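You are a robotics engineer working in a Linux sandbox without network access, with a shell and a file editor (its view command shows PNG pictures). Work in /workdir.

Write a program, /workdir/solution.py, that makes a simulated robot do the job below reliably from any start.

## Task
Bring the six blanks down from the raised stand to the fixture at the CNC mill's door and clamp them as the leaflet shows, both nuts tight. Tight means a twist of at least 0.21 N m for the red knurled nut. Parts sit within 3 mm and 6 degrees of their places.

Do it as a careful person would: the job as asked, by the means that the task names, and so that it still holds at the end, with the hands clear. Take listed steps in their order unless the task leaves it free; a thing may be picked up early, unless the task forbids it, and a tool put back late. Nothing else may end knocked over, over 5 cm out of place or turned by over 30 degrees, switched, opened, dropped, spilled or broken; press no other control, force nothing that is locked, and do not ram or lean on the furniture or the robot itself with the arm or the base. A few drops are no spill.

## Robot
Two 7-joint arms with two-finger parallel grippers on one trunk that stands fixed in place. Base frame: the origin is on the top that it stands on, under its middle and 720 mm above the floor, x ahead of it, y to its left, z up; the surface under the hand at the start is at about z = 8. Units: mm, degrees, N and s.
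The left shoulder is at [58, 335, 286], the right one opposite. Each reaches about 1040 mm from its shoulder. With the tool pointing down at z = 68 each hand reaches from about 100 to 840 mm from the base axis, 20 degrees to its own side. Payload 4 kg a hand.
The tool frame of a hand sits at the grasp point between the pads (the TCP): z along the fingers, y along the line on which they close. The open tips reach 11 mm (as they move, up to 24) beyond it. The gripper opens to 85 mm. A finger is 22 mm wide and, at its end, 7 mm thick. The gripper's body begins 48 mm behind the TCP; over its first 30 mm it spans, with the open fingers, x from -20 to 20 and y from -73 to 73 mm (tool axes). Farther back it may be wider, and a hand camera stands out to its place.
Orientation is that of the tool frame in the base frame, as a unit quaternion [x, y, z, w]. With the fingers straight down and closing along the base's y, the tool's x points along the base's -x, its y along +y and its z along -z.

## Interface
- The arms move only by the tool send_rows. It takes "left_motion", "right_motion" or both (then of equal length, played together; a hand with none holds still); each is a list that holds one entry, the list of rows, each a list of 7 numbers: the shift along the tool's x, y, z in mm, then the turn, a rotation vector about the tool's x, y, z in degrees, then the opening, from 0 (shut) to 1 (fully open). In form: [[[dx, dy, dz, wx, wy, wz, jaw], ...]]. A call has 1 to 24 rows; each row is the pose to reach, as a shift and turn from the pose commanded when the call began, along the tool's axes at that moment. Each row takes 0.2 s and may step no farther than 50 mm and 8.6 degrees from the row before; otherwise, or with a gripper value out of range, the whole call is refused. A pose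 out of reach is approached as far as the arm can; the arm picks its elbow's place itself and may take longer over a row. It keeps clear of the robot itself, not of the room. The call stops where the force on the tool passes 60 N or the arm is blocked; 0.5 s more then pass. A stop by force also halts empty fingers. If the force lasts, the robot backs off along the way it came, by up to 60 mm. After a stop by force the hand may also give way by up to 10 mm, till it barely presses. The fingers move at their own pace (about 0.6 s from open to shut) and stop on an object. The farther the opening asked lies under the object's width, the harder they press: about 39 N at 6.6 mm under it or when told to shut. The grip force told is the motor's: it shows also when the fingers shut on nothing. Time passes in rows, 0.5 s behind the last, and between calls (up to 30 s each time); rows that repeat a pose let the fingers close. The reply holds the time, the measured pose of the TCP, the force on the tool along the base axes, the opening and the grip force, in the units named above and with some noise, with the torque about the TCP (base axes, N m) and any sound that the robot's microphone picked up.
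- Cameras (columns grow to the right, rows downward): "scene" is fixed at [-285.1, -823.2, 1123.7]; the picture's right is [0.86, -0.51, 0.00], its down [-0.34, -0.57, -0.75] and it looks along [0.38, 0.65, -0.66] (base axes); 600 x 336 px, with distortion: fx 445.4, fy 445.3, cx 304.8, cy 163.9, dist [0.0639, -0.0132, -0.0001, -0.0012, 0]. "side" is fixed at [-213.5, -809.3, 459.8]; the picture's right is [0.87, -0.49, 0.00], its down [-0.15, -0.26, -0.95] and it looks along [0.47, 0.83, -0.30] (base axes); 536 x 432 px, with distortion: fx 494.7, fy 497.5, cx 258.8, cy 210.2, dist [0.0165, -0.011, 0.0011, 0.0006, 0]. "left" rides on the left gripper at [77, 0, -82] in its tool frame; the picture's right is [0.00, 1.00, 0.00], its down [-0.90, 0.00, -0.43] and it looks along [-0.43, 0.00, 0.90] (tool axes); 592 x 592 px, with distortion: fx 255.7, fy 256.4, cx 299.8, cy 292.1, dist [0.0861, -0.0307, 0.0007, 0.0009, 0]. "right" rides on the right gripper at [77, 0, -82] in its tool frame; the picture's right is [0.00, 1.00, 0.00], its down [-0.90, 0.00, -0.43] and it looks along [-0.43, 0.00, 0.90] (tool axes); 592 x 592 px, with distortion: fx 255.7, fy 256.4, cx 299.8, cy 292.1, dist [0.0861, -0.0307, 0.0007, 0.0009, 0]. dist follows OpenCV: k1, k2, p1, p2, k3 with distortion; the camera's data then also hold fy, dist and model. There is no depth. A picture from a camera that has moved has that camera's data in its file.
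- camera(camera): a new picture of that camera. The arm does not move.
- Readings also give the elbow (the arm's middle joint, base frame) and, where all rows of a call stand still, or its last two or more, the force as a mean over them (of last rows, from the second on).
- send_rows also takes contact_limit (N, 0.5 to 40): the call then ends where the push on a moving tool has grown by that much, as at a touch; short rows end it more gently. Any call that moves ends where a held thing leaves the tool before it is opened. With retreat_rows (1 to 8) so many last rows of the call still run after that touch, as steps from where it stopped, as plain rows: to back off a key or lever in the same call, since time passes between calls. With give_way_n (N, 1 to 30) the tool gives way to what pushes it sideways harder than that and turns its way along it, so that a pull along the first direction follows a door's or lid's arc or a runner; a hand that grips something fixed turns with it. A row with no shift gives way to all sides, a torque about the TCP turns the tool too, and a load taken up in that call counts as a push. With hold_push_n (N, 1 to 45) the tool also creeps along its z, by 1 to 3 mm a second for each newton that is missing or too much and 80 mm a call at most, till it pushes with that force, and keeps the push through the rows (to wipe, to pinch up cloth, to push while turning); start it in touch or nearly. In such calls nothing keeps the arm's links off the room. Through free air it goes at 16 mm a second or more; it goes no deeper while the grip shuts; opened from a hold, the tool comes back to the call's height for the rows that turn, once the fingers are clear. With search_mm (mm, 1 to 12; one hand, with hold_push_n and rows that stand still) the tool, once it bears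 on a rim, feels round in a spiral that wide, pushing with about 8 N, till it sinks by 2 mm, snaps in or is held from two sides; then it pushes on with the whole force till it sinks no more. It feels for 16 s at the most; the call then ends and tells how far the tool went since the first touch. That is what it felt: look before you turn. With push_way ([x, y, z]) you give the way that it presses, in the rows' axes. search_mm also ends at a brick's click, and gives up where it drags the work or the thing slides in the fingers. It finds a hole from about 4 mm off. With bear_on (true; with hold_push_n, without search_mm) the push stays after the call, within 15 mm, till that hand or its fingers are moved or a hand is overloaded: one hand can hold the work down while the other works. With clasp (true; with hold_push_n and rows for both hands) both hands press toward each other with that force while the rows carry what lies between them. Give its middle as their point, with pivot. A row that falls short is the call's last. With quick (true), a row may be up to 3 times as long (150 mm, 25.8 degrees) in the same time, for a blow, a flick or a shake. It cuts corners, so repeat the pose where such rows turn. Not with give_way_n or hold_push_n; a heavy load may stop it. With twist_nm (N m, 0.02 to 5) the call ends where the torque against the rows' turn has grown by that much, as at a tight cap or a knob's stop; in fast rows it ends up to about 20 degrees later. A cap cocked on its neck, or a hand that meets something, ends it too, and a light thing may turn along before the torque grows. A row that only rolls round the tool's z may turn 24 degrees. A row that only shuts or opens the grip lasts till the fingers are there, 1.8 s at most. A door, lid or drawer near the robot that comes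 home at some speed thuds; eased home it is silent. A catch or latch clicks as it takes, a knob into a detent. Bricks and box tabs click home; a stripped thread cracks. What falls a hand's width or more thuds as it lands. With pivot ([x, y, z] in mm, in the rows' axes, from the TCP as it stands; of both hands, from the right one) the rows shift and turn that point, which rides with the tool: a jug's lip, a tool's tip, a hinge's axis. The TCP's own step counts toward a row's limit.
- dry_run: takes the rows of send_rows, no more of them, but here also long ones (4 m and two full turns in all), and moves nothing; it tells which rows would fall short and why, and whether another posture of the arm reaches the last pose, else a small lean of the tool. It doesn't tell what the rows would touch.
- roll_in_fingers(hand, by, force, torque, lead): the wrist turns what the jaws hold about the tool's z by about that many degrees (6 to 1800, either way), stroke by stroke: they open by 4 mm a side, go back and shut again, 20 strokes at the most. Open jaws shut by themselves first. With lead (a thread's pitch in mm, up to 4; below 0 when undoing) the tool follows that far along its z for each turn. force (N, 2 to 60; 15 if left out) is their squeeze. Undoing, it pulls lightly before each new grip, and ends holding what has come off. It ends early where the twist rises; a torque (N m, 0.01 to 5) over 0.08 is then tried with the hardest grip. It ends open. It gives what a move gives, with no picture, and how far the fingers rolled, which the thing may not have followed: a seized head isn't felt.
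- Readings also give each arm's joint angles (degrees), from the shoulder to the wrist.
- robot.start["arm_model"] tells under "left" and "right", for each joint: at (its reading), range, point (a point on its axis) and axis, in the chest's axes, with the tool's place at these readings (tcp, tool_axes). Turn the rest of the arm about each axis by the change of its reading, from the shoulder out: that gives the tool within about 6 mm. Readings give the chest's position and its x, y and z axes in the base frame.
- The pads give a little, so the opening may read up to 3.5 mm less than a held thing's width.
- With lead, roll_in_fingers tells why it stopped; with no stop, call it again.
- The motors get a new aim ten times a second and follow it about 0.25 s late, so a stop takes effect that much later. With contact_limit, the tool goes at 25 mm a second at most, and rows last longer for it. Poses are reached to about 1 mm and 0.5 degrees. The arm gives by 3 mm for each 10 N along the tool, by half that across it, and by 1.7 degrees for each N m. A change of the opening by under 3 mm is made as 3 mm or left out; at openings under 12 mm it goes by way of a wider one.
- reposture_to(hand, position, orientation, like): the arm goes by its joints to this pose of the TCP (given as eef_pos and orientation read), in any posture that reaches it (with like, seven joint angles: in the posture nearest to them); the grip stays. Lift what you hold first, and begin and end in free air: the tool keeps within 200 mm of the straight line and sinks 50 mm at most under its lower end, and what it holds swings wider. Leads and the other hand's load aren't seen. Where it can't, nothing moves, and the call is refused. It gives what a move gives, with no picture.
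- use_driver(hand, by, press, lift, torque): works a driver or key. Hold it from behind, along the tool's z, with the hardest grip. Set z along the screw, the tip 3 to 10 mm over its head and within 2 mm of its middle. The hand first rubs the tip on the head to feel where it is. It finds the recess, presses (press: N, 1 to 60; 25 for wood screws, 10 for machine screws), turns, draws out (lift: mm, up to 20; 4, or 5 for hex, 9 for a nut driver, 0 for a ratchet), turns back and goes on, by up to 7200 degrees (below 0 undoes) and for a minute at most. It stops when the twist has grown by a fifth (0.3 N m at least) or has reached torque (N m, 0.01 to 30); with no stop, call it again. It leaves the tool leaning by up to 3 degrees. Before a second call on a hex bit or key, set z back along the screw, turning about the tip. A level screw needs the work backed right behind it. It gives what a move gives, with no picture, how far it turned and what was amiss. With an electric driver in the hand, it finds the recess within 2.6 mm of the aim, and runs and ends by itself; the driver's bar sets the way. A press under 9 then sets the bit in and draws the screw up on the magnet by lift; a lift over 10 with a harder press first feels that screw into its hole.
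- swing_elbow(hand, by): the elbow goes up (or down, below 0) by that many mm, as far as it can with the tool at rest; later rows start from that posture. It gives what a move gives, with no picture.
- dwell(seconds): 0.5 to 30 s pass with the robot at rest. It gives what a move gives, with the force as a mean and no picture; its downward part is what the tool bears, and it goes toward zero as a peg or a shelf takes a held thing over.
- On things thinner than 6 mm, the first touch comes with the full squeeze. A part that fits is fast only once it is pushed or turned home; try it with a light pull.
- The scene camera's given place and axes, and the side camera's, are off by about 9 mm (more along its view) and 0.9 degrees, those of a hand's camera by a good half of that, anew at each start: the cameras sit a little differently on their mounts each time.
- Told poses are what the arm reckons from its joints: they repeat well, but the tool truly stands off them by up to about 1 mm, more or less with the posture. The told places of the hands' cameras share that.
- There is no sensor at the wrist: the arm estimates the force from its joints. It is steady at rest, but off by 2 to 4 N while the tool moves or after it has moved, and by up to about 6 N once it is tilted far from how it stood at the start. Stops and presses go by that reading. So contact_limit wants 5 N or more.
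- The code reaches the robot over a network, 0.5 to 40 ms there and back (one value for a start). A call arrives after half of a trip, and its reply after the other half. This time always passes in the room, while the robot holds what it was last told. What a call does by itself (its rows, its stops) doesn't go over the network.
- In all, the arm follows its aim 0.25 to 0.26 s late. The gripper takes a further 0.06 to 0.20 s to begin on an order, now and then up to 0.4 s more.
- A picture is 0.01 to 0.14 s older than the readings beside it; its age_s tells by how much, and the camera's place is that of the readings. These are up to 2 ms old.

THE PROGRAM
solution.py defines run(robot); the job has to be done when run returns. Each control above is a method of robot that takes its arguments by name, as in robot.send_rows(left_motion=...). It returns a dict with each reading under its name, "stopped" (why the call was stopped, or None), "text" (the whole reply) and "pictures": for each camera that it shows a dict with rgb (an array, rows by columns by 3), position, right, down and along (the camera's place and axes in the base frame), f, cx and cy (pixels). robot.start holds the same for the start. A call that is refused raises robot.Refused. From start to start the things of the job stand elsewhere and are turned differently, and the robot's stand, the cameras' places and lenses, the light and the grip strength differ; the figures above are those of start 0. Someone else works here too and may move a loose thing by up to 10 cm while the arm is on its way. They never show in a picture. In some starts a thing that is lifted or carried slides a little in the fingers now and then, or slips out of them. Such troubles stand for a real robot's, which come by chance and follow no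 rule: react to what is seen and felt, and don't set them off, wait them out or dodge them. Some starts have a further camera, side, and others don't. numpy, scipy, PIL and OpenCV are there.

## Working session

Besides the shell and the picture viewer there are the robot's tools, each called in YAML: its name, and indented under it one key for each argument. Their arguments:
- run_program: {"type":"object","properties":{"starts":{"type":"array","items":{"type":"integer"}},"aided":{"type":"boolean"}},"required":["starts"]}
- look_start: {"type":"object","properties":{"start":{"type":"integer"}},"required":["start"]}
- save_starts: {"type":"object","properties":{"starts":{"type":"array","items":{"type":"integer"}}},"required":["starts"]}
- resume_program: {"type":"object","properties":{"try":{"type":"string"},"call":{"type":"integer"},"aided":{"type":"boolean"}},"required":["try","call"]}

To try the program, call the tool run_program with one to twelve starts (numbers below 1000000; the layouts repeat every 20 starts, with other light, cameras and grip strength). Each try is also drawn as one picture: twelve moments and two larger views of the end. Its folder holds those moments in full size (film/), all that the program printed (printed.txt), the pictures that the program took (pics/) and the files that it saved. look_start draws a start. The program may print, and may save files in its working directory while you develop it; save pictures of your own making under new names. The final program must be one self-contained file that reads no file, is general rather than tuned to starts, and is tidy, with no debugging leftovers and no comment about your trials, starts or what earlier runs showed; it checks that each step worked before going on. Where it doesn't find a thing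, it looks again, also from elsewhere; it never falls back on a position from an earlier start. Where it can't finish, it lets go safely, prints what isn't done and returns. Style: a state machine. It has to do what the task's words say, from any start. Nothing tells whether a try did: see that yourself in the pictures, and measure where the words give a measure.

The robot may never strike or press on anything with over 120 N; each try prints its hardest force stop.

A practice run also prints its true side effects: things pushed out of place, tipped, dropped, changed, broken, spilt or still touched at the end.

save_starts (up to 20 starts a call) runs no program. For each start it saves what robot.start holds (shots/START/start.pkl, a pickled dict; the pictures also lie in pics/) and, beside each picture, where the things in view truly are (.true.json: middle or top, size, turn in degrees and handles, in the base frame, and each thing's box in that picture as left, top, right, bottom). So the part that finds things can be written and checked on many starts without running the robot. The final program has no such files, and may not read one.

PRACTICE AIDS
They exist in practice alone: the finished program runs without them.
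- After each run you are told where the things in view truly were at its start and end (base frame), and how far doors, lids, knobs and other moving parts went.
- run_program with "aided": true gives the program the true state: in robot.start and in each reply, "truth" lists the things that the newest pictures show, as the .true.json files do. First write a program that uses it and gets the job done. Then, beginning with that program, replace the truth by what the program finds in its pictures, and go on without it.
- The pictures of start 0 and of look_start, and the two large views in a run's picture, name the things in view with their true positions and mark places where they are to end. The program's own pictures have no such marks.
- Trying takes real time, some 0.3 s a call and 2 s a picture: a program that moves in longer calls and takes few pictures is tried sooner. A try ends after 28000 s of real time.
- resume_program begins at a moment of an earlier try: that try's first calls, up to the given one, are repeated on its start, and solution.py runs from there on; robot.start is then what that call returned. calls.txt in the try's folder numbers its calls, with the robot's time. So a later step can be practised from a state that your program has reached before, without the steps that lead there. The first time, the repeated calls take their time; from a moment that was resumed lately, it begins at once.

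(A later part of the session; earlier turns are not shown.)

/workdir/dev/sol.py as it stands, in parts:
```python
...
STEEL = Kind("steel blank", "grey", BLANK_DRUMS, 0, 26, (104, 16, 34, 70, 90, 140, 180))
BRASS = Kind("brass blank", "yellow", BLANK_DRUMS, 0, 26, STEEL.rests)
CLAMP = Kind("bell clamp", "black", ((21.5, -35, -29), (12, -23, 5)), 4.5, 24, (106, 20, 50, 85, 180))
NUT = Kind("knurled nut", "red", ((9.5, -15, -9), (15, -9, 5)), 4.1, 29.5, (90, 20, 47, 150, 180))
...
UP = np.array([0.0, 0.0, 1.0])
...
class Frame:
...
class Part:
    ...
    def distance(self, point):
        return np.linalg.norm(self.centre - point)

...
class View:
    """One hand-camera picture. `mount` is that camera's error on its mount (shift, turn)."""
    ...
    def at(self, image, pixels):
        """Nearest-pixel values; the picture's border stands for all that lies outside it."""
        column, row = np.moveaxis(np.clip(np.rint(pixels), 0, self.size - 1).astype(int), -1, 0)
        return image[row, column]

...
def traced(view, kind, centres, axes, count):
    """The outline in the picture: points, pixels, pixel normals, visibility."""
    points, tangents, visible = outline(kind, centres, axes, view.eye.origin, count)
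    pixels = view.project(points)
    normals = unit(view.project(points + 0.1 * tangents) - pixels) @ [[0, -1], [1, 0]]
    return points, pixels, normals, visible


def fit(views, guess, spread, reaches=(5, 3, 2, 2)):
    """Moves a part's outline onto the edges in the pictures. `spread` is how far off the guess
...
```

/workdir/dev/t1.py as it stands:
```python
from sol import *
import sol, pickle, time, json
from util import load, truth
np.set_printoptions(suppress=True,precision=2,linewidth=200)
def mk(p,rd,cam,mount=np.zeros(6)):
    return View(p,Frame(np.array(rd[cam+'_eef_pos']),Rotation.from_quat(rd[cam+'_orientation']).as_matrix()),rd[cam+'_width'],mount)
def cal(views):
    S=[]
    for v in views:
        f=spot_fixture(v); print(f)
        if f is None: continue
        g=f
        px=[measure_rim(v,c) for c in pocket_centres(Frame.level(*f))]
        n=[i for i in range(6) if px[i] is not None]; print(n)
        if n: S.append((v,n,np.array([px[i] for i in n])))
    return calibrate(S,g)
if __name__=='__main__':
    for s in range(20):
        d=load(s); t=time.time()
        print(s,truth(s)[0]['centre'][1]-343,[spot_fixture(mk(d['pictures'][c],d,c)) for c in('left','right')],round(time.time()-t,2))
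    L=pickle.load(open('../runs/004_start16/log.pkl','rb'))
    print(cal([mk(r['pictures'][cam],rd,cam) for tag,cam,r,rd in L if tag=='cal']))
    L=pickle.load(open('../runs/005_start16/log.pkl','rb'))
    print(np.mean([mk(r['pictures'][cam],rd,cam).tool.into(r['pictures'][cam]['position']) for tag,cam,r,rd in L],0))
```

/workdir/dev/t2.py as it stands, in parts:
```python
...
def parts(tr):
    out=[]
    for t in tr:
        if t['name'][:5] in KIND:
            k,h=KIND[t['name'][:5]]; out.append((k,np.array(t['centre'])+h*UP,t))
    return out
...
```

```bash
cd /workdir && cat dev/shim.py dev/build.sh; grep -v "^ *[0-9]* *\(send\|swing\)" runs/009_start20/printed.txt | cut -c1-220 | head -150
```

```text
# ===== development shim (not part of the final program) =====
import pickle as _pk, time as _tm, traceback as _tb
np.set_printoptions(suppress=True, precision=1, linewidth=220)
_LOG=[]; _S={'state':'', 't':0, 'truth':[], 'n':0}
_KH={'steel':11,'brass':11,'bell ':15,'red k':5}
class _Robot:
    def __init__(s,r): s._r=r; s.start=r.start; s.Refused=r.Refused
    def __getattr__(s,name):
        f=getattr(s._r,name)
        def call(**k):
            r=f(**k); _S['n']+=1
            if name=='camera':
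                _S['truth']=r.get('truth',[]); return r
            if name=='dry_run':
                if 'fall short' in r['text']: print('   DRY',r['text'][:200])
                return r
            sd='left' if 'left_motion' in k or k.get('hand')=='left' else 'right'
            R=Rotation.from_quat(r[sd+'_orientation']).as_matrix(); yaw=heading_of(R[:,1])-90
            p=np.array([*(r[sd+'_eef_pos']+16*R[:,2]),wrap(yaw),slope(-R[:,2],yaw)])
            _S['t']=r['t']
            extra=[l[:170] for l in r['text'].split('\n') if not l.startswith(('t:','left_','right_','chest','left joints','right joints'))]
            extra=[l.split(';')[0] if l.startswith('stopped') and 'asked' in l else l for l in extra]
            o={a:b for a,b in k.items() if 'motion' not in a and a!='push_way'}
            print(f"  {r['t']} {sd[0]} {p} w{r[sd+'_width']} g{r[sd+'_grip_force']} F{np.array(r[sd+'_ft_force'])} Tz{r[sd+'_wrist_torque'][2]} q{np.round(r[sd+'_joint angles']).astype(int)} el{np.linalg.norm(posture(np.array([60,330 if sd=='left' else -330,286.]),p)[0]-r[sd+'_elbow']):.0f}",o or '',extra or '')
            return r
        return call
def _d(p):
    s=f"{p.kind.name[:5]}{p.centre} tilt{tilt_of(p.axis):.0f}@{heading_of(p.axis):.0f} m{p.match:.2f}"
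    T=[t for t in _S['truth'] if t['name'][:5] in _KH]
    if T:
        t=min(T,key=lambda t:np.linalg.norm(t['centre']-p.middle))
        s+=f" <{t['name'][:5]} err{p.middle-t['centre']} t{t['tilt']}>"
    return s
def _wrap():
    g=globals()
    look=Arm.look
    def look2(a):
        r=a.robot.camera(camera=a.side); v=a.view(r)
        print(f"  PIC {len(_LOG)}")
        _LOG.append(dict(state=_S['state'],side=a.side,pic={k:x for k,x in r['pictures'][a.side].items() if k!='rgb'},tool=(a.tool.origin,a.tool.axes),width=a.width,mount=a.mount,truth=r.get('truth'),t=_S['t']))
        return v
    Arm.look=look2
    def tup(p): return (p.kind.name,p.centre,p.axis,p.match)
    fp,fh,it,cc,ss=find_parts,find_held,is_there,calibrate_camera,spot_stand
    def fp2(*a,**k):
        t=_tm.process_time(); o=fp(*a,**k); print(f'  FOUND {_tm.process_time()-t:.1f}s',' | '.join(map(_d,o))); _LOG[-1]['found']=[tup(p) for p in o]; return o
    def fh2(v,l):
        o=fh(v,l); print('  HELD was',l.centre,round(l.grip_angle,1),'now',o.centre,round(o.grip_angle,1),'same' if o is l else '',_d(Part(o.kind,v.tool.out(o.centre),v.tool.axes@o.axis,o.match))); _LOG[-1]['held']=(tup(l),tup(o)); return o
    def it2(v,e,*a,**k):
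        o=it(v,e,*a,**k); p=fit([v],e,(3,3,2,1)); print('  THERE',o,p.centre-e.centre,_d(p)); _LOG[-1]['expected']=tup(e); return o
    def cc2(v):
        o=cc(v); print('  CAL',o[0].round(2).tolist(),o[1].origin.round(2).tolist(),heading_of(o[1].axes[:,0]).round(2)); _LOG[-1]['cal']=(o[0],o[1].origin,o[1].axes); return o
    def ss2(*a):
        o=ss(*a); print('  STAND',np.array(o).tolist()); return o
    g.update(find_parts=fp2,find_held=fh2,is_there=it2,calibrate_camera=cc2,spot_stand=ss2)
    for st in State:
        n=st.name.lower()
        if hasattr(Job,n):
            def w(self,f=getattr(Job,n),n=st.name):
                _S['state']=n; print(f"== {n} t={_S['t']} call={_S['n']} wall={_tm.time()-_T0:.0f}",self.seat.name if self.seat else '')
                if '_hook' in g: _hook(self,n)
                return f(self)
            setattr(Job,n,w)
_run=run
def run(robot):
    global _T0
    _T0=_tm.time(); _wrap()
    try: _run(_Robot(robot))
    except Exception: print(_tb.format_exc()); raise
    finally: _pk.dump(_LOG,open('log.pkl','wb'))
#!/bin/bash
# build.sh [dev|final] [extra]
cd /workdir; cat src/[a-y]_*.py > dev/sol.py
[ "$1" = dev ] && cat dev/sol.py dev/shim.py $2 > solution.py
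[ "$1" = final ] && cp dev/sol.py solution.py
true
== LOCATE t=0 call=0 wall=0 steel blank 1
  PIC 0
== CALIBRATE t=0 call=1 wall=2 steel blank 1
  3.2 r [ 278.8 -240.8  299.7  -60.3    0.1] w85.3 g0.0 F[ 4.6 -0.9  1.1] Tz-0.06 q[ 35 -10  11 114   2  76  95] el22  
  5.2 l [236.6 498.9 300.2  -0.5   0. ] w85.3 g0.1 F[1.1 1.4 2.1] Tz-0.11 q[ -41   -8    3  112    0   76 -136] el9  
  PIC 1
  8.8 l [216.1 478.4 249.8 -90.5 -15. ] w85.3 g0.0 F[1.4 0.3 0.8] Tz-0.27 q[-34   0  22 118  -8  76 -30] el6  
  PIC 2
  12.0 l [ 235.3  468.9  230.4 -170.5   -0.2] w85.3 g0.1 F[2.5 0.5 0.6] Tz-0.18 q[-22  -8  15 126   2  62  26] el21  
  PIC 3
  15.3 l [215.8 419.4 199.6 109.7  19.9] w85.3 g0.0 F[0.5 0.4 1.5] Tz-0.06 q[ -6  -5  50 133 -14  63 134] el32  
  PIC 4
  17.5 l [222.4 278.6 190.4  64.2  25. ] w85.3 g0.0 F[-0.1  1.5 -0.1] Tz-0.05 q[ 13   1  32 134 -20  65 146] el1  
  PIC 5
  CAL [-1.01, 3.49, -6.68, -0.22, 0.26, -0.62] [214.19, 250.07, -0.29] 0.19
  22.8 l [ 98.3 820.1 287.5 150.3   0.2] w85.3 g0.0 F[1.4 0.  1. ] Tz-0.03 q[-50  37  68  75 -33  90 143] el152  
  25.4 r [225.4  49.7 279.6  -0.2   0.1] w85.3 g0.0 F[ 1.8 -0.3  2. ] Tz0.04 q[ 60  16  -9  90   3  74 111] el19  
  PIC 6
  27.8 r [232.  118.6 200.4 -50.5  10. ] w85.3 g0.0 F[ 4.9 -0.6  1.3] Tz0.06 q[ 63  25   0  93 -11  59  72] el6  
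  PIC 7
  30.0 r [211.7 189.2 191.  -95.4  25.4] w85.3 g0.0 F[3.  0.1 0.5] Tz0.09 q[ 76  22   8 106 -19  29  31] el10  
  PIC 8
  33.0 r [ 216.3   99.3  219.7 -165.6    4.9] w85.3 g0.1 F[1.5 0.1 3.5] Tz0.13 q[100  25  40  94 -13  64 -44] el77  
  PIC 9
  CAL [0.05, 0.17, -12.46, 0.31, 0.22, -0.14] [212.7, 249.98, -0.13] 0.02
  STAND [[-43.40723251960493, 166.8952894200488, 0.0], [98.11419928360249, 380.0949505060853, 100.0]]
  FOUND 1.1s steel[205.1 456.  122. ] tilt0@-141 m0.93 <steel err[ 1.1 -1.  -0. ] t0> | steel[277.2 524.7 122. ] tilt0@134 m0.91 <steel err[ 1.2 -0.3 -0. ] t0> | steel[204.7 593.  122. ] tilt0@155 m0.91 <steel err[ 0.7  
  FOUND 1.0s knurl[ 298.6 -152.4   15. ] tilt0@-76 m0.93 <red k err[-0.4 -0.4 -0. ] t0> | bell [286.4  87.   35. ] tilt0@-65 m0.85 <bell  err[-0.6  0.  -0. ] t0> | bell [151.9  88.6  35. ] tilt0@1 m0.82 <bell  err[-0.1  
  FOUND 0.8s brass[203.7 524.9 122. ] tilt0@111 m0.91 <brass err[-0.3 -0.1 -0. ] t0> | steel[203.6 593.  122. ] tilt0@175 m0.86 <steel err[-0.4 -0.  -0. ] t0> | steel[275.8 525.4 122. ] tilt0@-27 m0.85 <steel err[-0.2  0
  FOUND 0.8s knurl[64.9 89.5 15. ] tilt0@-179 m0.98 <red k err[-0.1  0.5 -0. ] t0> | bell [286.7  86.9  35. ] tilt0@175 m0.81 <bell  err[-0.3 -0.1 -0. ] t0> | bell [152.1  88.2  35. ] tilt0@166 m0.78 <bell  err[ 0.1  0.2
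  FOUND 0.6s brass[277.  456.4 122. ] tilt0@-171 m0.92 <brass err[ 1.  -0.6 -0. ] t0> | steel[204.2 592.9 122. ] tilt0@-119 m0.89 <steel err[ 0.2 -0.1 -0. ] t0> | steel[204.5 456.2 122. ] tilt0@-110 m0.83 <steel err[ 0.5
  FOUND 0.8s brass[204.  525.1 122. ] tilt0@-134 m0.84 <brass err[-0.   0.1 -0. ] t0> | brass[276.4 458.  122. ] tilt0@-145 m0.83 <brass err[ 0.4  1.  -0. ] t0> | steel[204.  457.8 122. ] tilt0@-160 m0.67 <steel err[ 0. 
  FOUND 0.8s bell [286.4  86.2  35. ] tilt0@104 m0.58 <bell  err[-0.6 -0.8 -0. ] t0>
  FOUND 0.8s knurl[64.7 88.7 15. ] tilt0@-146 m0.99 <red k err[-0.3 -0.3 -0. ] t0> | bell [286.8  86.6  35. ] tilt0@150 m0.73 <bell  err[-0.2 -0.4 -0. ] t0> | bell [152.   87.7  35. ] tilt0@-106 m0.68 <bell  err[ 0.  -0.
  FOUND 0.8s knurl[66.4 87.7 15. ] tilt0@-140 m0.91 <red k err[ 1.4 -1.3 -0. ] t0>
  47.4 r [ 281.2 -240.3  298.7  -59.9    0.1] w85.3 g0.0 F[2.4 0.4 1.3] Tz0.04 q[ 86 -18  48 114  13  78  78] el118  
== CHOOSE t=47.4 call=34 wall=91 steel blank 1
== APPROACH t=47.4 call=34 wall=92 steel blank 1
  54.2 r [203.1 457.9 183.3 -79.9  24.8] w44.3 g0.1 F[3.  0.2 0.4] Tz0.06 q[ 87  62  46  36 -55  71  40] el72  
  PIC 10
  FOUND 0.3s steel[203.3 456.2 122. ] tilt0@-64 m0.85 <steel err[-0.7 -0.8 -0. ] t0> | brass[203. 525. 122.] tilt0@166 m0.81 <brass err[-1. -0. -0.] t0> | brass[275.1 456.2 122. ] tilt0@-139 m0.79 <brass err[-0.9 -0.8 -0
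== GRIP t=54.2 call=37 wall=104 steel blank 1
  55.5 r [202.9 456.2 167.  -80.3  25.3] w44.3 g0.0 F[ 0.8 -0.1  1.3] Tz0.04 q[ 89  62  47  41 -58  69  43] el84  
  58.2 r [203.6 456.6 122.1 -79.7  25.2] w44.3 g0.1 F[ 2.7 -0.4  1.1] Tz0.14 q[ 89  64  45  45 -58  64  47] el88 {'contact_limit': 12} 
  59.1 r [203.4 456.7 122.4 -79.8  25. ] w25.6 g25.9 F[ 3.3 -0.4  0.4] Tz0.03 q[ 89  64  45  44 -58  64  46] el89  
  60.7 r [204.4 456.1 181.2 -79.9  25.1] w25.6 g25.5 F[ 3.5 -0.2 -1. ] Tz0.04 q[ 88  62  45  38 -55  70  42] el75  
== CARRY t=60.7 call=41 wall=114 steel blank 1
  62.9 r [193.6 284.  181.6 -80.   24.8] w25.6 g26.1 F[3.5 2.1 0.2] Tz0.11 q[ 92  36  33  88 -46  48  60] el81  
== LOWER t=62.9 call=43 wall=119 steel blank 1
  PIC 11
  HELD was [-0.5  0.  16.2] 25.0 now [-2.8 -0.1 17.7] 24.5  steel[193.9 282.2 178.9] tilt0@-60 m0.89 <steel err[-0.2 -1.7 -3.1] t0>
  64.7 r [195.  287.2 111.2 -80.1  24.6] w25.6 g25.6 F[ 2.6  0.  -1.1] Tz0.02 q[ 89  42  29  91 -52  40  68] el78  
  65.7 r [194.1 286.9 106.7 -80.1  24.6] w25.6 g26.4 F[ 3.8 -0.1  0.2] Tz0.21 q[ 89  42  28  92 -53  39  68] el77  
  67.5 r [194.5 286.4  99.5 -80.   24.9] w25.6 g26.3 F[ 1.5 -0.1 -1.6] Tz-0.1 q[ 88  42  27  92 -54  38  70] el75 {'contact_limit': 12} ['stopped in row 7 (right hand): the force on the tool changed by as much as was ask
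  70.2 r [194.4 284.7  89.1 -79.5  25.2] w25.6 g25.7 F[ 0.7  0.4 -1.3] Tz0.01 q[ 87  43  25  93 -55  36  72] el70 {'hold_push_n': 10, 'search_mm': 5} ['the right tool went since the first touch: [-0.3, -1.8, -10.5]', 'st
  71.2 r [194.6 284.8  89.  -79.5  25.2] w25.6 g26.3 F[0.8 0.  0.6] Tz-0.02 q[ 87  43  25  93 -55  36  72] el70 {'contact_limit': 12} 
== RELEASE t=71.2 call=49 wall=137 steel blank 1
  72.1 r [194.5 284.7  87.6 -79.5  25.2] w31.3 g0.1 F[1.6 0.5 3.1] Tz0.02 q[ 86  43  24  93 -55  35  72] el69  
  73.6 r [195.1 284.9 148.1 -79.5  25.2] w31.3 g0.2 F[ 3.1 -1.4  1.6] Tz0.1 q[ 89  38  29  90 -48  42  64] el73  
== CHECK t=73.6 call=51 wall=140 steel blank 1
  74.5 r [195.1 284.9 148.1 -79.5  25.2] w44.1 g0.0 F[ 3.1 -1.3  1.5] Tz0.12 q[ 89  38  29  90 -48  42  64] el73  
  PIC 12
  THERE False [-0.4 -0.8 -5.2] steel[194.3 284.   83.7] tilt1@176 m0.83 <steel err[-0.4 -1.  -5.3] t0>
  76.0 r [219.5 199.6 200.  -94.8  25.1] w84.8 g0.1 F[ 1.7 -1.2  2.2] Tz-0.07 q[ 96  26  39 103 -42  39  51] el79  
  PIC 13
  THERE True [ 0.1 -0.3 -1.1] steel[194.8 284.5  87.8] tilt1@8 m0.76 <steel err[-0.3 -0.5 -1.2] t0>
== CHOOSE t=76.0 call=56 wall=147 steel blank 2
== APPROACH t=76.0 call=56 wall=148 steel blank 2
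  79.8 r [ 279.1 -239.8  300.8  -60.3    0. ] w84.8 g0.1 F[3.5 0.7 1.3] Tz-0.06 q[ 87 -18  48 114  14  79  76] el123  
  82.7 l [274.9 524.5 182.5 110.   24.8] w44.7 g0.1 F[ 0.7  0.1 -0.1] Tz-0.27 q[-23  23  53 115 -32  76 162] el104  
  PIC 14
  FOUND 0.3s steel[276.2 525.9 122. ] tilt0@-170 m0.81 <steel err[ 0.2  0.9 -0. ] t0> | brass[276.1 593.9 122. ] tilt0@-156 m0.81 <brass err[ 0.1  0.9 -0. ] t0>
== GRIP t=82.7 call=61 wall=160 steel blank 2
  84.0 l [276.3 526.1 166.4 109.9  25.1] w44.7 g0.1 F[ 0.2 -0.3  0.9] Tz-0.19 q[-24  26  53 116 -35  75 166] el113  
  86.5 l [276.3 525.7 122.3 109.9  25.1] w44.7 g0.1 F[-0.4  0.2  0.4] Tz0.0 q[-33  29  40 119 -36  66 166] el96 {'contact_limit': 12} 
  87.9 l [276.4 525.7 122.4 109.9  25.1] w26.0 g25.8 F[0.2 0.2 0.6] Tz-0.01 q[-33  29  40 119 -36  66 166] el96  
  89.4 l [275.5 526.  181.3 110.1  24.9] w26.0 g25.8 F[-0.8  0.4 -1. ] Tz-0.2 q[-31  21  42 115 -30  74 158] el78  
== CARRY t=89.4 call=65 wall=170 steel blank 2
  91.6 l [250.6 316.5 181.2  75.3  25. ] w26.0 g26.0 F[-0.7  0.3 -1.7] Tz-0.12 q[ -6   5  24 132 -22  64 148] el9  
== LOWER t=91.6 call=67 wall=174 steel blank 2
  PIC 15
  HELD was [-0.4  0.  16.3] 25.1 now [-5.1 -0.2 22.4] 23.4  steel[251.3 318.2 173.2] tilt2@86 m1.00 <steel err[ 1.3  1.9 -7.8] t0>
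  93.4 l [248.5 313.8 116.5  75.1  23.6] w26.0 g25.7 F[ 0.8 -1.  -0.4] Tz-0.27 q[ -5  15  26 139 -30  50 160] el34  
  94.3 l [249.7 314.8 111.5  75.1  23.6] w26.0 g26.3 F[ 0.6 -1.1 -0.9] Tz-0.24 q[ -6  16  26 139 -31  49 161] el37  
  96.3 l [249.7 314.9  98.9  75.1  23.2] w26.0 g25.9 F[ 0.5  1.5 -1.2] Tz-0.21 q[ -7  18  24 141 -34  46 165] el37 {'contact_limit': 12} ['stopped in row 7 (left hand): the force on the tool changed by as much as was ask
== RELEASE t=96.3 call=71 wall=186 steel blank 2
  97.2 l [249.6 315.   98.8  75.1  23.1] w31.3 g0.1 F[0.5 1.5 1.1] Tz-0.15 q[ -6  18  25 140 -33  46 164] el38  
  98.8 l [249.9 314.8 158.8  75.1  23.1] w31.3 g0.0 F[0.1 0.2 0.7] Tz-0.17 q[ -3   7  26 135 -23  58 150] el15  
== CHECK t=98.8 call=73 wall=190 steel blank 2
  99.7 l [249.5 315.  158.6  75.1  23.1] w44.3 g0.1 F[0.  0.2 0.6] Tz-0.05 q[ -3   7  26 135 -23  58 150] el15  
  PIC 16
  THERE False [-0.2  0.8 -4.8] steel[249.8 316.9  84. ] tilt0@-127 m0.84 <steel err[ 0.8  1.  -5. ] t0>
  101.5 l [229.2 310.5 199.9  80.2  25. ] w84.8 g0.0 F[ 0.   0.5 -0.4] Tz-0.35 q[ -4  -2  27 134 -20  66 142] el9  
  PIC 17
  THERE False [ 0.3  0.5 -5.1] steel[250.2 316.7  83.6] tilt2@-94 m0.84 <steel err[ 1.3  1.  -5.4] t0>
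  102.8 l [244.4 249.8 219.6  69.9  20. ] w84.8 g0.0 F[-0.3  0.1  0.6] Tz-0.16 q[  8  -5  13 130 -19  65 125] el14  
  PIC 18
  THERE False [-0.7  1.8 -4.7] steel[249.3 318.   84. ] tilt1@-167 m0.78 <steel err[ 0.5  2.1 -5. ] t0>
CHECK: the steel blank 2 is not seen in its place
== RECOVER t=102.8 call=81 wall=202 steel blank 2
== CHOOSE t=102.8 call=81 wall=202 steel blank 2
== SEARCH t=102.8 call=81 wall=202 steel blank 2
  104.0 l [243.3 280.9 239.6  80.4  20.2] w84.8 g0.1 F[0.9 0.  1. ] Tz-0.21 q[  3 -10  17 129 -17  69 121] el28  
  PIC 19
  FOUND 33.5s knurl[66.1 87.5 15. ] tilt0@-142 m0.98 <red k err[ 1.1 -1.5 -0. ] t0> | steel[249.5 317.3  89. ] tilt0@-166 m0.74 <steel err[ 0.5  1.3 -0. ] t0> | steel[195.  284.7  89. ] tilt0@-42 m0.64 <steel err[ 0.  -0
== CHOOSE t=104.0 call=84 wall=240 steel blank 2
== APPROACH t=104.0 call=84 wall=240 steel blank 2
  137.8 l [ 99.7 819.4 292.  150.1  -0.2] w84.8 g0.0 F[ 1.2 -1.   1.1] Tz-0.14 q[-52  33  60  75 -28  87 139] el129  
  141.8 r [250.1 318.3 148.6 -40.   19.9] w44.3 g0.1 F[ 2.7 -1.3  1.4] Tz-0.01 q[ 77  55  34  53 -48  79  94] el73  
  PIC 20
  FOUND 6.9s steel[194.5 284.4  89. ] tilt0@-58 m0.77 <steel err[-0.5 -0.6 -0. ] t0> | steel[249.7 315.1  89. ] tilt0@-148 m0.70 <steel err[ 0.7 -0.9 -0. ] t0>
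== GRIP t=141.8 call=89 wall=285 steel blank 2
  149.7 r [249.7 314.5 134.3 -40.1  20. ] w44.3 g0.1 F[1.4 1.1 2. ] Tz0.04 q[ 78  55  33  57 -48  76  96] el75  
  152.4 r [249.4 315.1  88.7 -40.1  19.9] w44.3 g0.2 F[ 2.2 -0.1  1.1] Tz-0.02 q[ 78  58  33  58 -50  72  98] el79 {'contact_limit': 12} 
  153.8 r [249.6 315.2  89.  -40.1  20.1] w25.6 g25.9 F[ 2.7 -0.7  1.8] Tz-0.06 q[ 78  58  33  59 -50  72  99] el80  
  155.6 r [249.9 315.1 149.4 -40.2  19.9] w25.6 g25.7 F[ 3.5  1.6 -0.7] Tz-0.05 q[ 77  54  33  55 -47  78  94] el72  
== CARRY t=155.6 call=93 wall=302 steel blank 2
  156.6 r [248.9 316.4 180.2 -44.6  20.2] w25.6 g25.8 F[3.3 1.  0.5] Tz0.08 q[ 78  52  36  54 -49  80  89] el76  
== LOWER t=156.6 call=95 wall=304 steel blank 2
  PIC 21
  HELD was [-0.1  0.  16. ] 20.1 now [-1.4  0.  18.1] 19.3  steel[249.4 316.  177.7] tilt1@-32 m0.90 <steel err[ 1.3 -0.9 -2.3] t0>
  158.3 r [247.6 316.3 111.4 -44.6  19.1] w25.6 g26.1 F[2.3 0.3 0.9] Tz0.0 q[ 79  56  34  60 -49  72  93] el80  
  159.3 r [248.9 315.6 106.1 -44.6  19.6] w25.6 g25.3 F[ 2.7 -0.8  1.2] Tz-0.1 q[ 79  56  33  60 -49  71  94] el80  
  161.2 r [249.6 315.4  88.6 -44.7  19.3] w25.6 g25.8 F[ 5.  -2.7 -0.9] Tz-0.04 q[ 79  58  34  61 -51  70  95] el84 {'contact_limit': 12} 
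== RELEASE t=161.2 call=99 wall=313 steel blank 2
  162.6 r [248.1 317.5  89.7 -44.6  19.2] w31.3 g0.0 F[1.  1.7 1.2] Tz-0.05 q[ 80  58  34  61 -51  70  95] el83  
  164.2 r [247.9 316.8 149.7 -44.6  19.2] w31.3 g0.1 F[ 3.3 -0.2  3.2] Tz0.0 q[ 79  54  34  57 -48  76  90] el76  
== CHECK t=164.2 call=101 wall=316 steel blank 2
  165.1 r [247.9 316.8 149.6 -44.6  19.2] w44.1 g0.0 F[ 3.5 -0.2  3.2] Tz0.01 q[ 79  54  34  57 -48  76  90] el76  
  PIC 22
  THERE False [ 1.  -1.  -4.2] steel[249.7 315.   84.6] tilt1@-138 m0.87 <steel err[ 0.9 -0.9 -4.4] t0>
  167.6 r [218.9 200.  199.5 -95.   25.3] w85.3 g0.1 F[2.5 0.8 1.4] Tz0.09 q[105  29  52 104 -50  44  57] el118  
  PIC 23
  THERE False [-0.3  2.4 -4.9] steel[248.4 318.4  83.9] tilt1@176 m0.77 <steel err[-0.4  2.4 -5.1] t0>
  169.8 r [239.7 139.6 210.4 -49.7   9.7] w85.3 g0.0 F[2.8 0.1 0.7] Tz-0.03 q[ 91  32  45  88 -34  70  91] el101  
  PIC 24
  THERE False [ 0.6  3.2 -3.9] steel[249.2 319.2  85. ] tilt0@-158 m0.81 <steel err[ 0.3  3.2 -4. ] t0>
CHECK: the steel blank 2 is not seen in its place
== RECOVER t=169.8 call=109 wall=328 steel blank 2
== CHOOSE t=169.8 call=109 wall=328 steel blank 2
== SEARCH t=169.8 call=109 wall=328 steel blank 2
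  171.9 r [234.6 160.4 229.8 -89.9  20. ] w85.3 g0.1 F[ 2.7 -0.4  1.4] Tz0.04 q[103  26  55 100 -41  54  57] el111  
  PIC 25
  FOUND 34.4s steel[193.6 286.7  89. ] tilt0@4 m0.71 <steel err[-1.4  1.7 -0. ] t0> | bell [286.3  86.9  35. ] tilt0@-27 m0.67 <bell  err[-0.7 -0.1 -0. ] t0> | steel[248.2 318.   89. ] tilt0@-128 m0.66 <steel err[-0.8  2
== CHOOSE t=171.9 call=112 wall=367 steel blank 2
== APPROACH t=171.9 call=112 wall=367 steel blank 2
  204.3 r [248.4 318.7 148.8 -39.8  19.8] w44.3 g0.0 F[2.  0.1 1.9] Tz-0.05 q[ 77  55  33  54 -47  78  94] el70  
  PIC 26
  FOUND 7.1s steel[194.  285.2  89. ] tilt0@-45 m0.79 <steel err[-1.   0.2 -0. ] t0> | steel[249.2 315.8  89. ] tilt0@-136 m0.70 <steel err[ 0.2 -0.2 -0. ] t0>
== GRIP t=204.3 call=115 wall=407 steel blank 2
```

```bash
cd /workdir && grep -E "HELD|THERE|CAL |DRY|pull|^[A-Z_]+:" runs/009_start26/printed.txt | cut -c1-200; echo; grep -E "HELD|THERE|CAL |DRY|pull|^[A-Z_]+:" runs/009_start20/printed.txt | cut -c1-200; cat dev/t2.py
```

```text
  CAL [-3.95, 6.97, -2.3, 0.17, -0.08, -0.59] [213.48, 350.67, -0.11] 0.04
  CAL [0.17, -3.68, 4.01, 0.01, 0.05, -0.17] [212.69, 350.44, -0.08] -0.11
  HELD was [-0.1  0.  16.8] 24.8 now [-1.  -0.1 17.1] 26.2  steel[194.4 385.7 180.9] tilt1@-112 m0.91 <steel err[ 0.5  0.9 -0.1] t0>
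  THERE True [ 0.1  0.2 -3.7] steel[195.5 385.7  85.2] tilt2@-105 m0.95 <steel err[ 0.6  1.  -3.8] t0>
  HELD was [-0.4  0.  15.8] 24.8 now [-2.8 -0.1 18. ] 23.8  steel[249.1 418.1 178. ] tilt1@44 m0.98 <steel err[ 0.9  1.  -3. ] t1>
  THERE True [-0.1  0.4 -3.8] steel[249.3 417.1  85. ] tilt1@-167 m0.80 <steel err[ 0.6  1.2 -4. ] t0>
  HELD was [ 1.1  0.  15.6] 25.0 now [-0.6 -0.5 17.2] 25.9  steel[195.  447.3 179.7] tilt1@-106 m0.88 <steel err[ 0.1  1.5 -2.3] t1>
  THERE True [-0.2  0.2 -3.6] steel[195.2 448.1  85.3] tilt2@-85 m0.90 <steel err[ 0.2  1.3 -3.7] t0>
  HELD was [-0.8  0.  15.9] 25.2 now [-4.2  0.4 19.7] 24.3  brass[197.9 251.3 176.4] tilt1@-105 m0.91 <brass err[ 0.9 -0.5 -3.6] t0>
  THERE True [-0.1 -0.5  1.3] brass[195.4 253.   90.2] tilt2@-64 m0.90 <brass err[0.2 0.4 1.2] t0>
  HELD was [ 0.7  0.  16.4] 24.8 now [-0.3 -0.1 18.1] 23.1  brass[248.2 284.7 178.5] tilt2@-38 m0.93 <brass err[-0.1 -1.1 -1.5] t0>
  THERE True [-0.1  0.2  1.7] brass[249.5 284.8  90.6] tilt1@100 m0.97 <brass err[ 0.5 -0.3  1.6] t0>
  HELD was [-0.6  0.  16.3] 25.1 now [-1.5  0.5 16.9] 22.8  brass[196.8 315.3 178.9] tilt2@-66 m0.93 <brass err[ 0.6 -0.3 -1.1] t1>
  THERE True [-0.5  0.2  1.4] brass[195.  316.1  90.3] tilt1@134 m0.91 <brass err[ 0.2 -0.1  1.3] t0>
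  HELD was [-0.5  0.  16.3] 25.0 now [-1.7  0.1 17.4] 24.1  bell [213.3 415.9 179. ] tilt1@-76 m0.87 <bell  err[ 0.2 -0.8 -2. ] t0>
  THERE True [-0.1 -0.6  0.7] bell [212.7 415.8 108.6] tilt1@-81 m0.84 <bell  err[-0.4 -0.9  0.6] t0>
  HELD was [-0.7  0.  16.1] 44.9 now [ 0.2  0.6 15.1] 44.8  bell [213.8 284.9 183.2] tilt0@-89 m0.74 <bell  err[0.8 0.  1.3] t0>
  THERE True [-0.2  0.8 -0.1] bell [212.3 285.2 107.8] tilt1@136 m0.80 <bell  err[-0.5  0.  -0.2] t0>
  HELD was [-0.3  0.  15.8] 24.9 now [-2.3  0.2 16.7] 24.0  knurl[213.8 415.4 159.3] tilt1@-48 m0.89 <red k err[-0.2 -0.5 -1.7] t1>
pull 60.0 [ 0.1  0.  -0.  -0.1 -0. ]
  THERE True [-0.2 -0.8 -1.6] knurl[212.6 415.6 126.3] tilt0@155 m0.77 <red k err[-0.4 -0.4 -1.7] t0>
  HELD was [ 0.1  0.  15.5] 30.5 now [-0.6  0.3 16.7] 30.8  knurl[213.1 284.9 160.3] tilt0@134 m0.88 <red k err[ 0.2 -0.1 -1.7] t1>
pull 95.0 [0. 0. 0. 0. 0.]
  THERE True [ 0.2 -1.1 -1.7] knurl[212.8 283.4 126.2] tilt1@-60 m0.93 <red k err[-0.2 -0.6 -1.8] t0>

  CAL [-1.01, 3.49, -6.68, -0.22, 0.26, -0.62] [214.19, 250.07, -0.29] 0.19
  CAL [0.05, 0.17, -12.46, 0.31, 0.22, -0.14] [212.7, 249.98, -0.13] 0.02
  HELD was [-0.5  0.  16.2] 25.0 now [-2.8 -0.1 17.7] 24.5  steel[193.9 282.2 178.9] tilt0@-60 m0.89 <steel err[-0.2 -1.7 -3.1] t0>
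  THERE False [-0.4 -0.8 -5.2] steel[194.3 284.   83.7] tilt1@176 m0.83 <steel err[-0.4 -1.  -5.3] t0>
  THERE True [ 0.1 -0.3 -1.1] steel[194.8 284.5  87.8] tilt1@8 m0.76 <steel err[-0.3 -0.5 -1.2] t0>
  HELD was [-0.4  0.  16.3] 25.1 now [-5.1 -0.2 22.4] 23.4  steel[251.3 318.2 173.2] tilt2@86 m1.00 <steel err[ 1.3  1.9 -7.8] t0>
  THERE False [-0.2  0.8 -4.8] steel[249.8 316.9  84. ] tilt0@-127 m0.84 <steel err[ 0.8  1.  -5. ] t0>
  THERE False [ 0.3  0.5 -5.1] steel[250.2 316.7  83.6] tilt2@-94 m0.84 <steel err[ 1.3  1.  -5.4] t0>
  THERE False [-0.7  1.8 -4.7] steel[249.3 318.   84. ] tilt1@-167 m0.78 <steel err[ 0.5  2.1 -5. ] t0>
CHECK: the steel blank 2 is not seen in its place
  HELD was [-0.1  0.  16. ] 20.1 now [-1.4  0.  18.1] 19.3  steel[249.4 316.  177.7] tilt1@-32 m0.90 <steel err[ 1.3 -0.9 -2.3] t0>
  THERE False [ 1.  -1.  -4.2] steel[249.7 315.   84.6] tilt1@-138 m0.87 <steel err[ 0.9 -0.9 -4.4] t0>
  THERE False [-0.3  2.4 -4.9] steel[248.4 318.4  83.9] tilt1@176 m0.77 <steel err[-0.4  2.4 -5.1] t0>
  THERE False [ 0.6  3.2 -3.9] steel[249.2 319.2  85. ] tilt0@-158 m0.81 <steel err[ 0.3  3.2 -4. ] t0>
CHECK: the steel blank 2 is not seen in its place
  HELD was [ 0.7  0.  16. ] 19.7 now [ 0.3  0.3 16.3] 21.2  steel[249.  316.6 180.2] tilt2@134 m0.92 <steel err[ 1.2 -0.6 -0.8] t0>
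  THERE False [ 0.8 -0.8 -4.7] steel[249.5 315.2  84.2] tilt1@-160 m0.92 <steel err[ 1.7 -0.7 -4.8] t0>
  THERE False [ 0.3  3.  -5.1] steel[249.  319.   83.8] tilt1@-175 m0.77 <steel err[ 1.2  3.  -5.2] t0>
  THERE False [ 1.   2.6 -4.2] steel[249.7 318.6  84.7] tilt0@148 m0.82 <steel err[ 1.7  2.6 -4.3] t0>
CHECK: the steel blank 2 is not seen in its place
APPROACH: the steel blank is not as it was last seen
  HELD was [-0.2  0.  16. ] 19.9 now [-1.5  0.1 16.8] 20.6  steel[248.8 315.3 179.8] tilt1@-169 m0.84 <steel err[ 1.  -0.6 -1.2] t0>
  THERE False [ 0.9 -1.2 -4.9] steel[249.6 314.8  84. ] tilt1@-131 m0.91 <steel err[ 1.7 -1.  -5. ] t0>
  THERE False [-0.4  2.6 -4.7] steel[248.3 318.6  84.2] tilt1@168 m0.77 <steel err[ 0.5  2.5 -4.8] t0>
  THERE False [ 0.6  3.  -3.7] steel[249.3 319.   85.2] tilt0@-137 m0.82 <steel err[ 1.3  3.  -3.8] t0>
CHECK: the steel blank 2 is not seen in its place
  HELD was [-0.6  0.  15.9] 20.1 now [-1.2  0.1 16.4] 21.6  steel[249.4 316.3 180.5] tilt1@142 m0.93 <steel err[ 1.6 -0.8 -0.5] t0>
  THERE False [ 0.6 -1.  -5.1] steel[249.2 315.   83.8] tilt1@-168 m0.88 <steel err[ 1.4 -0.9 -5.2] t0>
  THERE False [ 0.2  2.3 -5. ] steel[248.9 318.3  83.9] tilt1@-162 m0.79 <steel err[ 1.1  2.3 -5.1] t0>
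  THERE False [ 0.5  3.  -4.2] steel[249.2 319.   84.7] tilt1@148 m0.83 <steel err[ 1.3  3.  -4.3] t0>
CHECK: the steel blank 2 is not seen in its place
  HELD was [-0.3  0.  15.5] 20.2 now [-2.7  0.3 18.2] 19.4  steel[249.9 315.8 177.8] tilt1@2 m0.87 <steel err[ 1.8 -1.2 -3.2] t1>
  THERE False [ 0.8 -1.  -4.1] steel[249.5 315.   84.8] tilt1@-144 m0.86 <steel err[ 0.7 -0.9 -4.2] t0>
  THERE False [-0.2  2.4 -4.9] steel[248.5 318.4  84. ] tilt1@174 m0.79 <steel err[-0.3  2.4 -5. ] t0>
  THERE False [ 0.3  3.2 -3.7] steel[249.  319.2  85.2] tilt0@-74 m0.87 <steel err[-0.   3.3 -3.8] t0>
CHECK: the steel blank 2 is not seen in its place
  HELD was [ 0.4  0.  16.2] 19.9 now [-0.9  0.  18.5] 19.3  steel[248.8 316.  179.1] tilt1@-41 m0.88 <steel err[ 1.7 -0.9 -2.9] t0>
  THERE False [ 1.  -1.  -4.5] steel[249.6 315.   84.4] tilt1@-137 m0.87 <steel err[ 1.8 -0.9 -4.6] t0>
  THERE False [-0.4  2.9 -5.2] steel[248.3 318.9  83.6] tilt1@-170 m0.79 <steel err[ 0.5  2.9 -5.4] t0>
  THERE False [ 0.8  2.6 -4.3] steel[249.5 318.6  84.6] tilt0@135 m0.81 <steel err[ 1.5  2.6 -4.4] t0>
CHECK: the steel blank 2 is not seen in its place
  HELD was [ 0.2  0.  15.7] 20.2 now [-0.2  0.  15.9] 21.4  steel[248.5 316.1 181.2] tilt1@134 m0.93 <steel err[ 0.7 -1.1 -0.8] t0>
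  THERE False [ 1.3 -1.  -4. ] steel[250.  315.   84.9] tilt1@-106 m0.86 <steel err[ 1.  -0.8 -4.1] t0>
  THERE False [ 0.   2.6 -5.2] steel[248.7 318.6  83.6] tilt1@-178 m0.79 <steel err[-0.1  2.6 -5.4] t0>
  THERE False [ 0.6  3.2 -4.3] steel[249.3 319.2  84.6] tilt0@155 m0.83 <steel err[ 0.3  3.2 -4.4] t0>
CHECK: the steel blank 2 is not seen in its place
  HELD was [ 1.   0.  16.3] 19.8 now [-0.8  0.2 17.9] 19.5  steel[249.8 315.9 179. ] tilt0@2 m0.87 <steel err[ 1.7 -1.1 -2. ] t0>
  THERE False [ 1.4 -1.5 -4.2] steel[250.  314.5  84.7] tilt1@-94 m0.88 <steel err[ 2.1 -1.3 -4.3] t0>
  THERE False [ 0.1  1.6 -5. ] steel[248.7 317.6  83.9] tilt1@-24 m0.78 <steel err[ 0.6  1.6 -5.1] t0>
  THERE False [ 0.6  2.4 -4.2] steel[249.3 318.4  84.7] tilt0@125 m0.81 <steel err[ 1.3  2.4 -4.3] t0>
CHECK: the steel blank 2 is not seen in its place
  HELD was [ 0.   0.  16.5] 20.0 now [-0.9  0.  16.5] 21.0  steel[249.4 316.2 180.6] tilt1@105 m0.95 <steel err[ 1.5 -1.  -0.4] t1>
  THERE False [ 1.3 -1.6 -4.8] steel[250.  314.4  84.1] tilt1@-78 m0.87 <steel err[ 0.9 -1.5 -4.9] t0>
  THERE False [ 0.8  2.3 -4.8] steel[249.4 318.3  84.1] tilt1@173 m0.78 <steel err[ 0.6  2.3 -4.9] t0>
  THERE True [ 0.9  2.5 -4. ] steel[249.5 318.5  84.9] tilt0@149 m0.83 <steel err[ 0.6  2.4 -4.1] t0>
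CHOOSE: no steel blank is in sight and in reach
CHOOSE: no steel blank is in sight and in reach
APPROACH: no clear way for the left hand
APPROACH: no clear way for the left hand
APPROACH: no clear way for the left hand
APPROACH: no clear way for the left hand
APPROACH: no clear way for the left hand
APPROACH: no clear way for the left hand
APPROACH: no clear way for the left hand
APPROACH: no clear way for the left hand
APPROACH: no clear way for the left hand
APPROACH: no clear way for the left hand
from t1 import *
def logs(run): return pickle.load(open(f'../runs/{run}/log.pkl','rb'))
KIND={'steel':(STEEL,11),'brass':(BRASS,11),'bell ':(CLAMP,15),'red k':(NUT,5)}
def parts(tr):
    out=[]
    for t in tr:
        if t['name'][:5] in KIND:
            k,h=KIND[t['name'][:5]]; out.append((k,np.array(t['centre'])+h*UP,t))
    return out
def crop(v,kind,c,a,half=None,sc=None):
    pts,px,nr,vis=traced(v,kind,c[None],a[None],60)
    m=px[0].mean(0); half=half or np.abs(px[0]-m).max()*1.3; sc=200/half
    M=np.array([[sc,0,200-sc*m[0]],[0,sc,200-sc*m[1]]])
    im=cv2.warpAffine(np.clip(v.rgb,0,255).astype(np.uint8)[...,::-1].copy(),M,(400,400),flags=cv2.INTER_CUBIC)
    if kind is CLAMP: im=(255*(im/255.)**0.55).astype(np.uint8)
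    for p,o in zip(px[0][vis[0]],v.at(v.open_area,px[0][vis[0]])):
        q=M@[*p,1]; cv2.circle(im,(int(round(q[0])),int(round(q[1]))),1,(0,255,0) if o else (255,0,255),-1)
    return im
def sheet(ims,f,cols=4):
    while len(ims)%cols: ims=ims+[ims[0]*0]
    cv2.imwrite(f,np.vstack([np.hstack(ims[i:i+cols]) for i in range(0,len(ims),cols)]))
if __name__=='__main__':
    L=logs('004_start16')
    print(L[0][2]['truth'][:2])
    m,f,e=cal([mk(r['pictures'][cam],rd,cam) for tag,cam,r,rd in L if tag=='cal']); print(m,f,e)
    ims=[]
    for i in (5,6,8,9):
        tag,cam,r,rd=L[i]; v=mk(r['pictures'][cam],rd,cam,m)
        P=sorted(parts(r['truth']),key=lambda p:np.linalg.norm(p[1]-v.eye.origin))
        for k,c,t in P[:3 if i<7 else 1]: ims.append(crop(v,k,c,UP))
    sheet(ims,'../v/a.png')
```

```bash
cd /workdir && cat dev/t1.py | head -40; ls runs/009_start20/pics | head -20; cat dev/util.py | head -40; cat dev/base.py | head
```

```text
from sol import *
import sol, pickle, time, json
from util import load, truth
np.set_printoptions(suppress=True,precision=2,linewidth=200)
def mk(p,rd,cam,mount=np.zeros(6)):
    return View(p,Frame(np.array(rd[cam+'_eef_pos']),Rotation.from_quat(rd[cam+'_orientation']).as_matrix()),rd[cam+'_width'],mount)
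def cal(views):
    S=[]
    for v in views:
        f=spot_fixture(v); print(f)
        if f is None: continue
        g=f
        px=[measure_rim(v,c) for c in pocket_centres(Frame.level(*f))]
        n=[i for i in range(6) if px[i] is not None]; print(n)
        if n: S.append((v,n,np.array([px[i] for i in n])))
    return calibrate(S,g)
if __name__=='__main__':
    for s in range(20):
        d=load(s); t=time.time()
        print(s,truth(s)[0]['centre'][1]-343,[spot_fixture(mk(d['pictures'][c],d,c)) for c in('left','right')],round(time.time()-t,2))
    L=pickle.load(open('../runs/004_start16/log.pkl','rb'))
    print(cal([mk(r['pictures'][cam],rd,cam) for tag,cam,r,rd in L if tag=='cal']))
    L=pickle.load(open('../runs/005_start16/log.pkl','rb'))
    print(np.mean([mk(r['pictures'][cam],rd,cam).tool.into(r['pictures'][cam]['position']) for tag,cam,r,rd in L],0))
000_left.json
000_left.png
000_right.json
000_right.png
000_scene.json
000_scene.png
000_side.json
000_side.png
001_left.json
001_left.png
007_left.json
007_left.png
010_left.json
010_left.png
014_left.json
014_left.png
017_left.json
017_left.png
021_left.json
021_left.png
import pickle, json, numpy as np, cv2
from scipy.spatial.transform import Rotation as Rot
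def load(s): return pickle.load(open(f'/workdir/shots/{s}/start.pkl','rb'))
def truth(s): return json.load(open(f'/workdir/shots/{s}/pics/000_left.true.json'))['things']
def K(p): return np.array([[p['f'],0,p['cx']],[0,p['fy'],p['cy']],[0,0,1.]])
def RW(p): return np.array([p['right'],p['down'],p['along']]).T
def ray(p,uv):
    n=cv2.undistortPoints(np.array(uv,float).reshape(-1,1,2),K(p),np.array(p['dist'],float)).reshape(-1,2)
    return np.c_[n,np.ones(len(n))]@RW(p).T
def onz(p,uv,z):
    r=ray(p,uv); c=np.array(p['position'])
    return c+r*((z-c[2])/r[:,2:3])
import numpy as np, cv2, pickle, time
from scipy.spatial.transform import Rotation as Rot

DOWN = np.diag([-1.0, 1.0, -1.0])
def rz(a): return Rot.from_euler('z', a, degrees=True).as_matrix()
def ry(a): return Rot.from_euler('y', a, degrees=True).as_matrix()
def rx(a): return Rot.from_euler('x', a, degrees=True).as_matrix()
np.set_printoptions(suppress=True,linewidth=200)
def att(yaw, lean=0.0):
    return rz(yaw) @ ry(lean) @ DOWN
```

```bash
cd /workdir/dev && cat > lg.py <<'EOF'
from sol import *
import pickle, glob, time
np.set_printoptions(suppress=True,precision=2,linewidth=200)
KIND={'steel':(STEEL,11),'brass':(BRASS,11),'bell ':(CLAMP,15),'red k':(NUT,5),'knurl':(NUT,5)}
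def load(run):
    d=glob.glob(f'../runs/{run}*')[0]
    L=pickle.load(open(d+'/log.pkl','rb'))
    F=sorted((f for f in glob.glob(d+'/pics/*.png') if not f.split('/')[-1].startswith('000')),key=lambda f:int(f.split('/')[-1].split('_')[0]))
    for e,f in zip(L,F): e['file']=f
    cal={}
    for e in L:
        if 'cal' in e: cal[e['side']]=e['cal']
    for e in L: e['C']=cal.get(e['side'])
    return L
def view(e,mount=None):
    p=dict(e['pic']); p['rgb']=cv2.imread(e['file'])[...,::-1]
    return View(p,Frame(*e['tool']),e['width'],e['C'][0] if mount is None else mount)
def tparts(e):
    out=[]
    for t in e['truth'] or []:
        if t['name'][:5] in KIND:
            k,h=KIND[t['name'][:5]]; p=Part(k,np.array(t['centre'])+h*UP,UP); p.t=t; out.append(p)
    return out
def P(t): return Part(KIND[t[0][:5]][0],*t[1:])
def crop(v,parts,half=None,gamma=None,size=400):
    p=parts[0]
    pts,px,nr,vis=traced(v,p.kind,p.centre[None],p.axis[None],60)
    m=px[0].mean(0); half=half or np.abs(px[0]-m).max()*1.3; sc=size/2/half
    M=np.array([[sc,0,size/2-sc*m[0]],[0,sc,size/2-sc*m[1]]])
    im=cv2.warpAffine(np.clip(v.rgb,0,255).astype(np.uint8)[...,::-1].copy(),M,(size,size),flags=cv2.INTER_CUBIC)
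    if p.kind is CLAMP or gamma: im=(255*(im/255.)**(gamma or 0.55)).astype(np.uint8)
    for p,col in zip(parts,[(0,255,0),(0,0,255),(255,0,0)]):
        if getattr(p,'hide',0): continue
        pts,px,nr,vis=traced(v,p.kind,p.centre[None],p.axis[None],40)
        for q,o in zip(px[0][vis[0]],v.at(v.open_area,px[0][vis[0]])):
            q=M@[*q,1]
            if o: cv2.circle(im,(int(round(q[0])),int(round(q[1]))),1,col,-1)
    return im
def sheet(ims,f,cols=4):
    while len(ims)%cols: ims=ims+[ims[0]*0]
    cv2.imwrite(f,np.vstack([np.hstack(ims[i:i+cols]) for i in range(0,len(ims),cols)]))
def near(e,c): return min(tparts(e),key=lambda p:p.distance(c))
EOF
cat > a1.py <<'EOF'
from lg import *
L=load('009_start20')
ims=[]
for i in (11,12,15,16):
    e=L[i]; v=view(e)
    t=near(e,v.tool.origin)
    if 'held' in e:
        o=P(e['held'][1]); f=Part(o.kind,v.tool.out(o.centre),v.tool.axes@o.axis)
    else: f=fit([v],P(e['expected']),(3,3,2,1))
    t.hide=1; ims.append(crop(v,[t])); t.hide=0
    ims.append(crop(v,[t])); t.hide=1; ims.append(crop(v,[t,f]))
sheet(ims,'../v/a.png',3)
EOF
python3 a1.py
```

```text
(no output)
```

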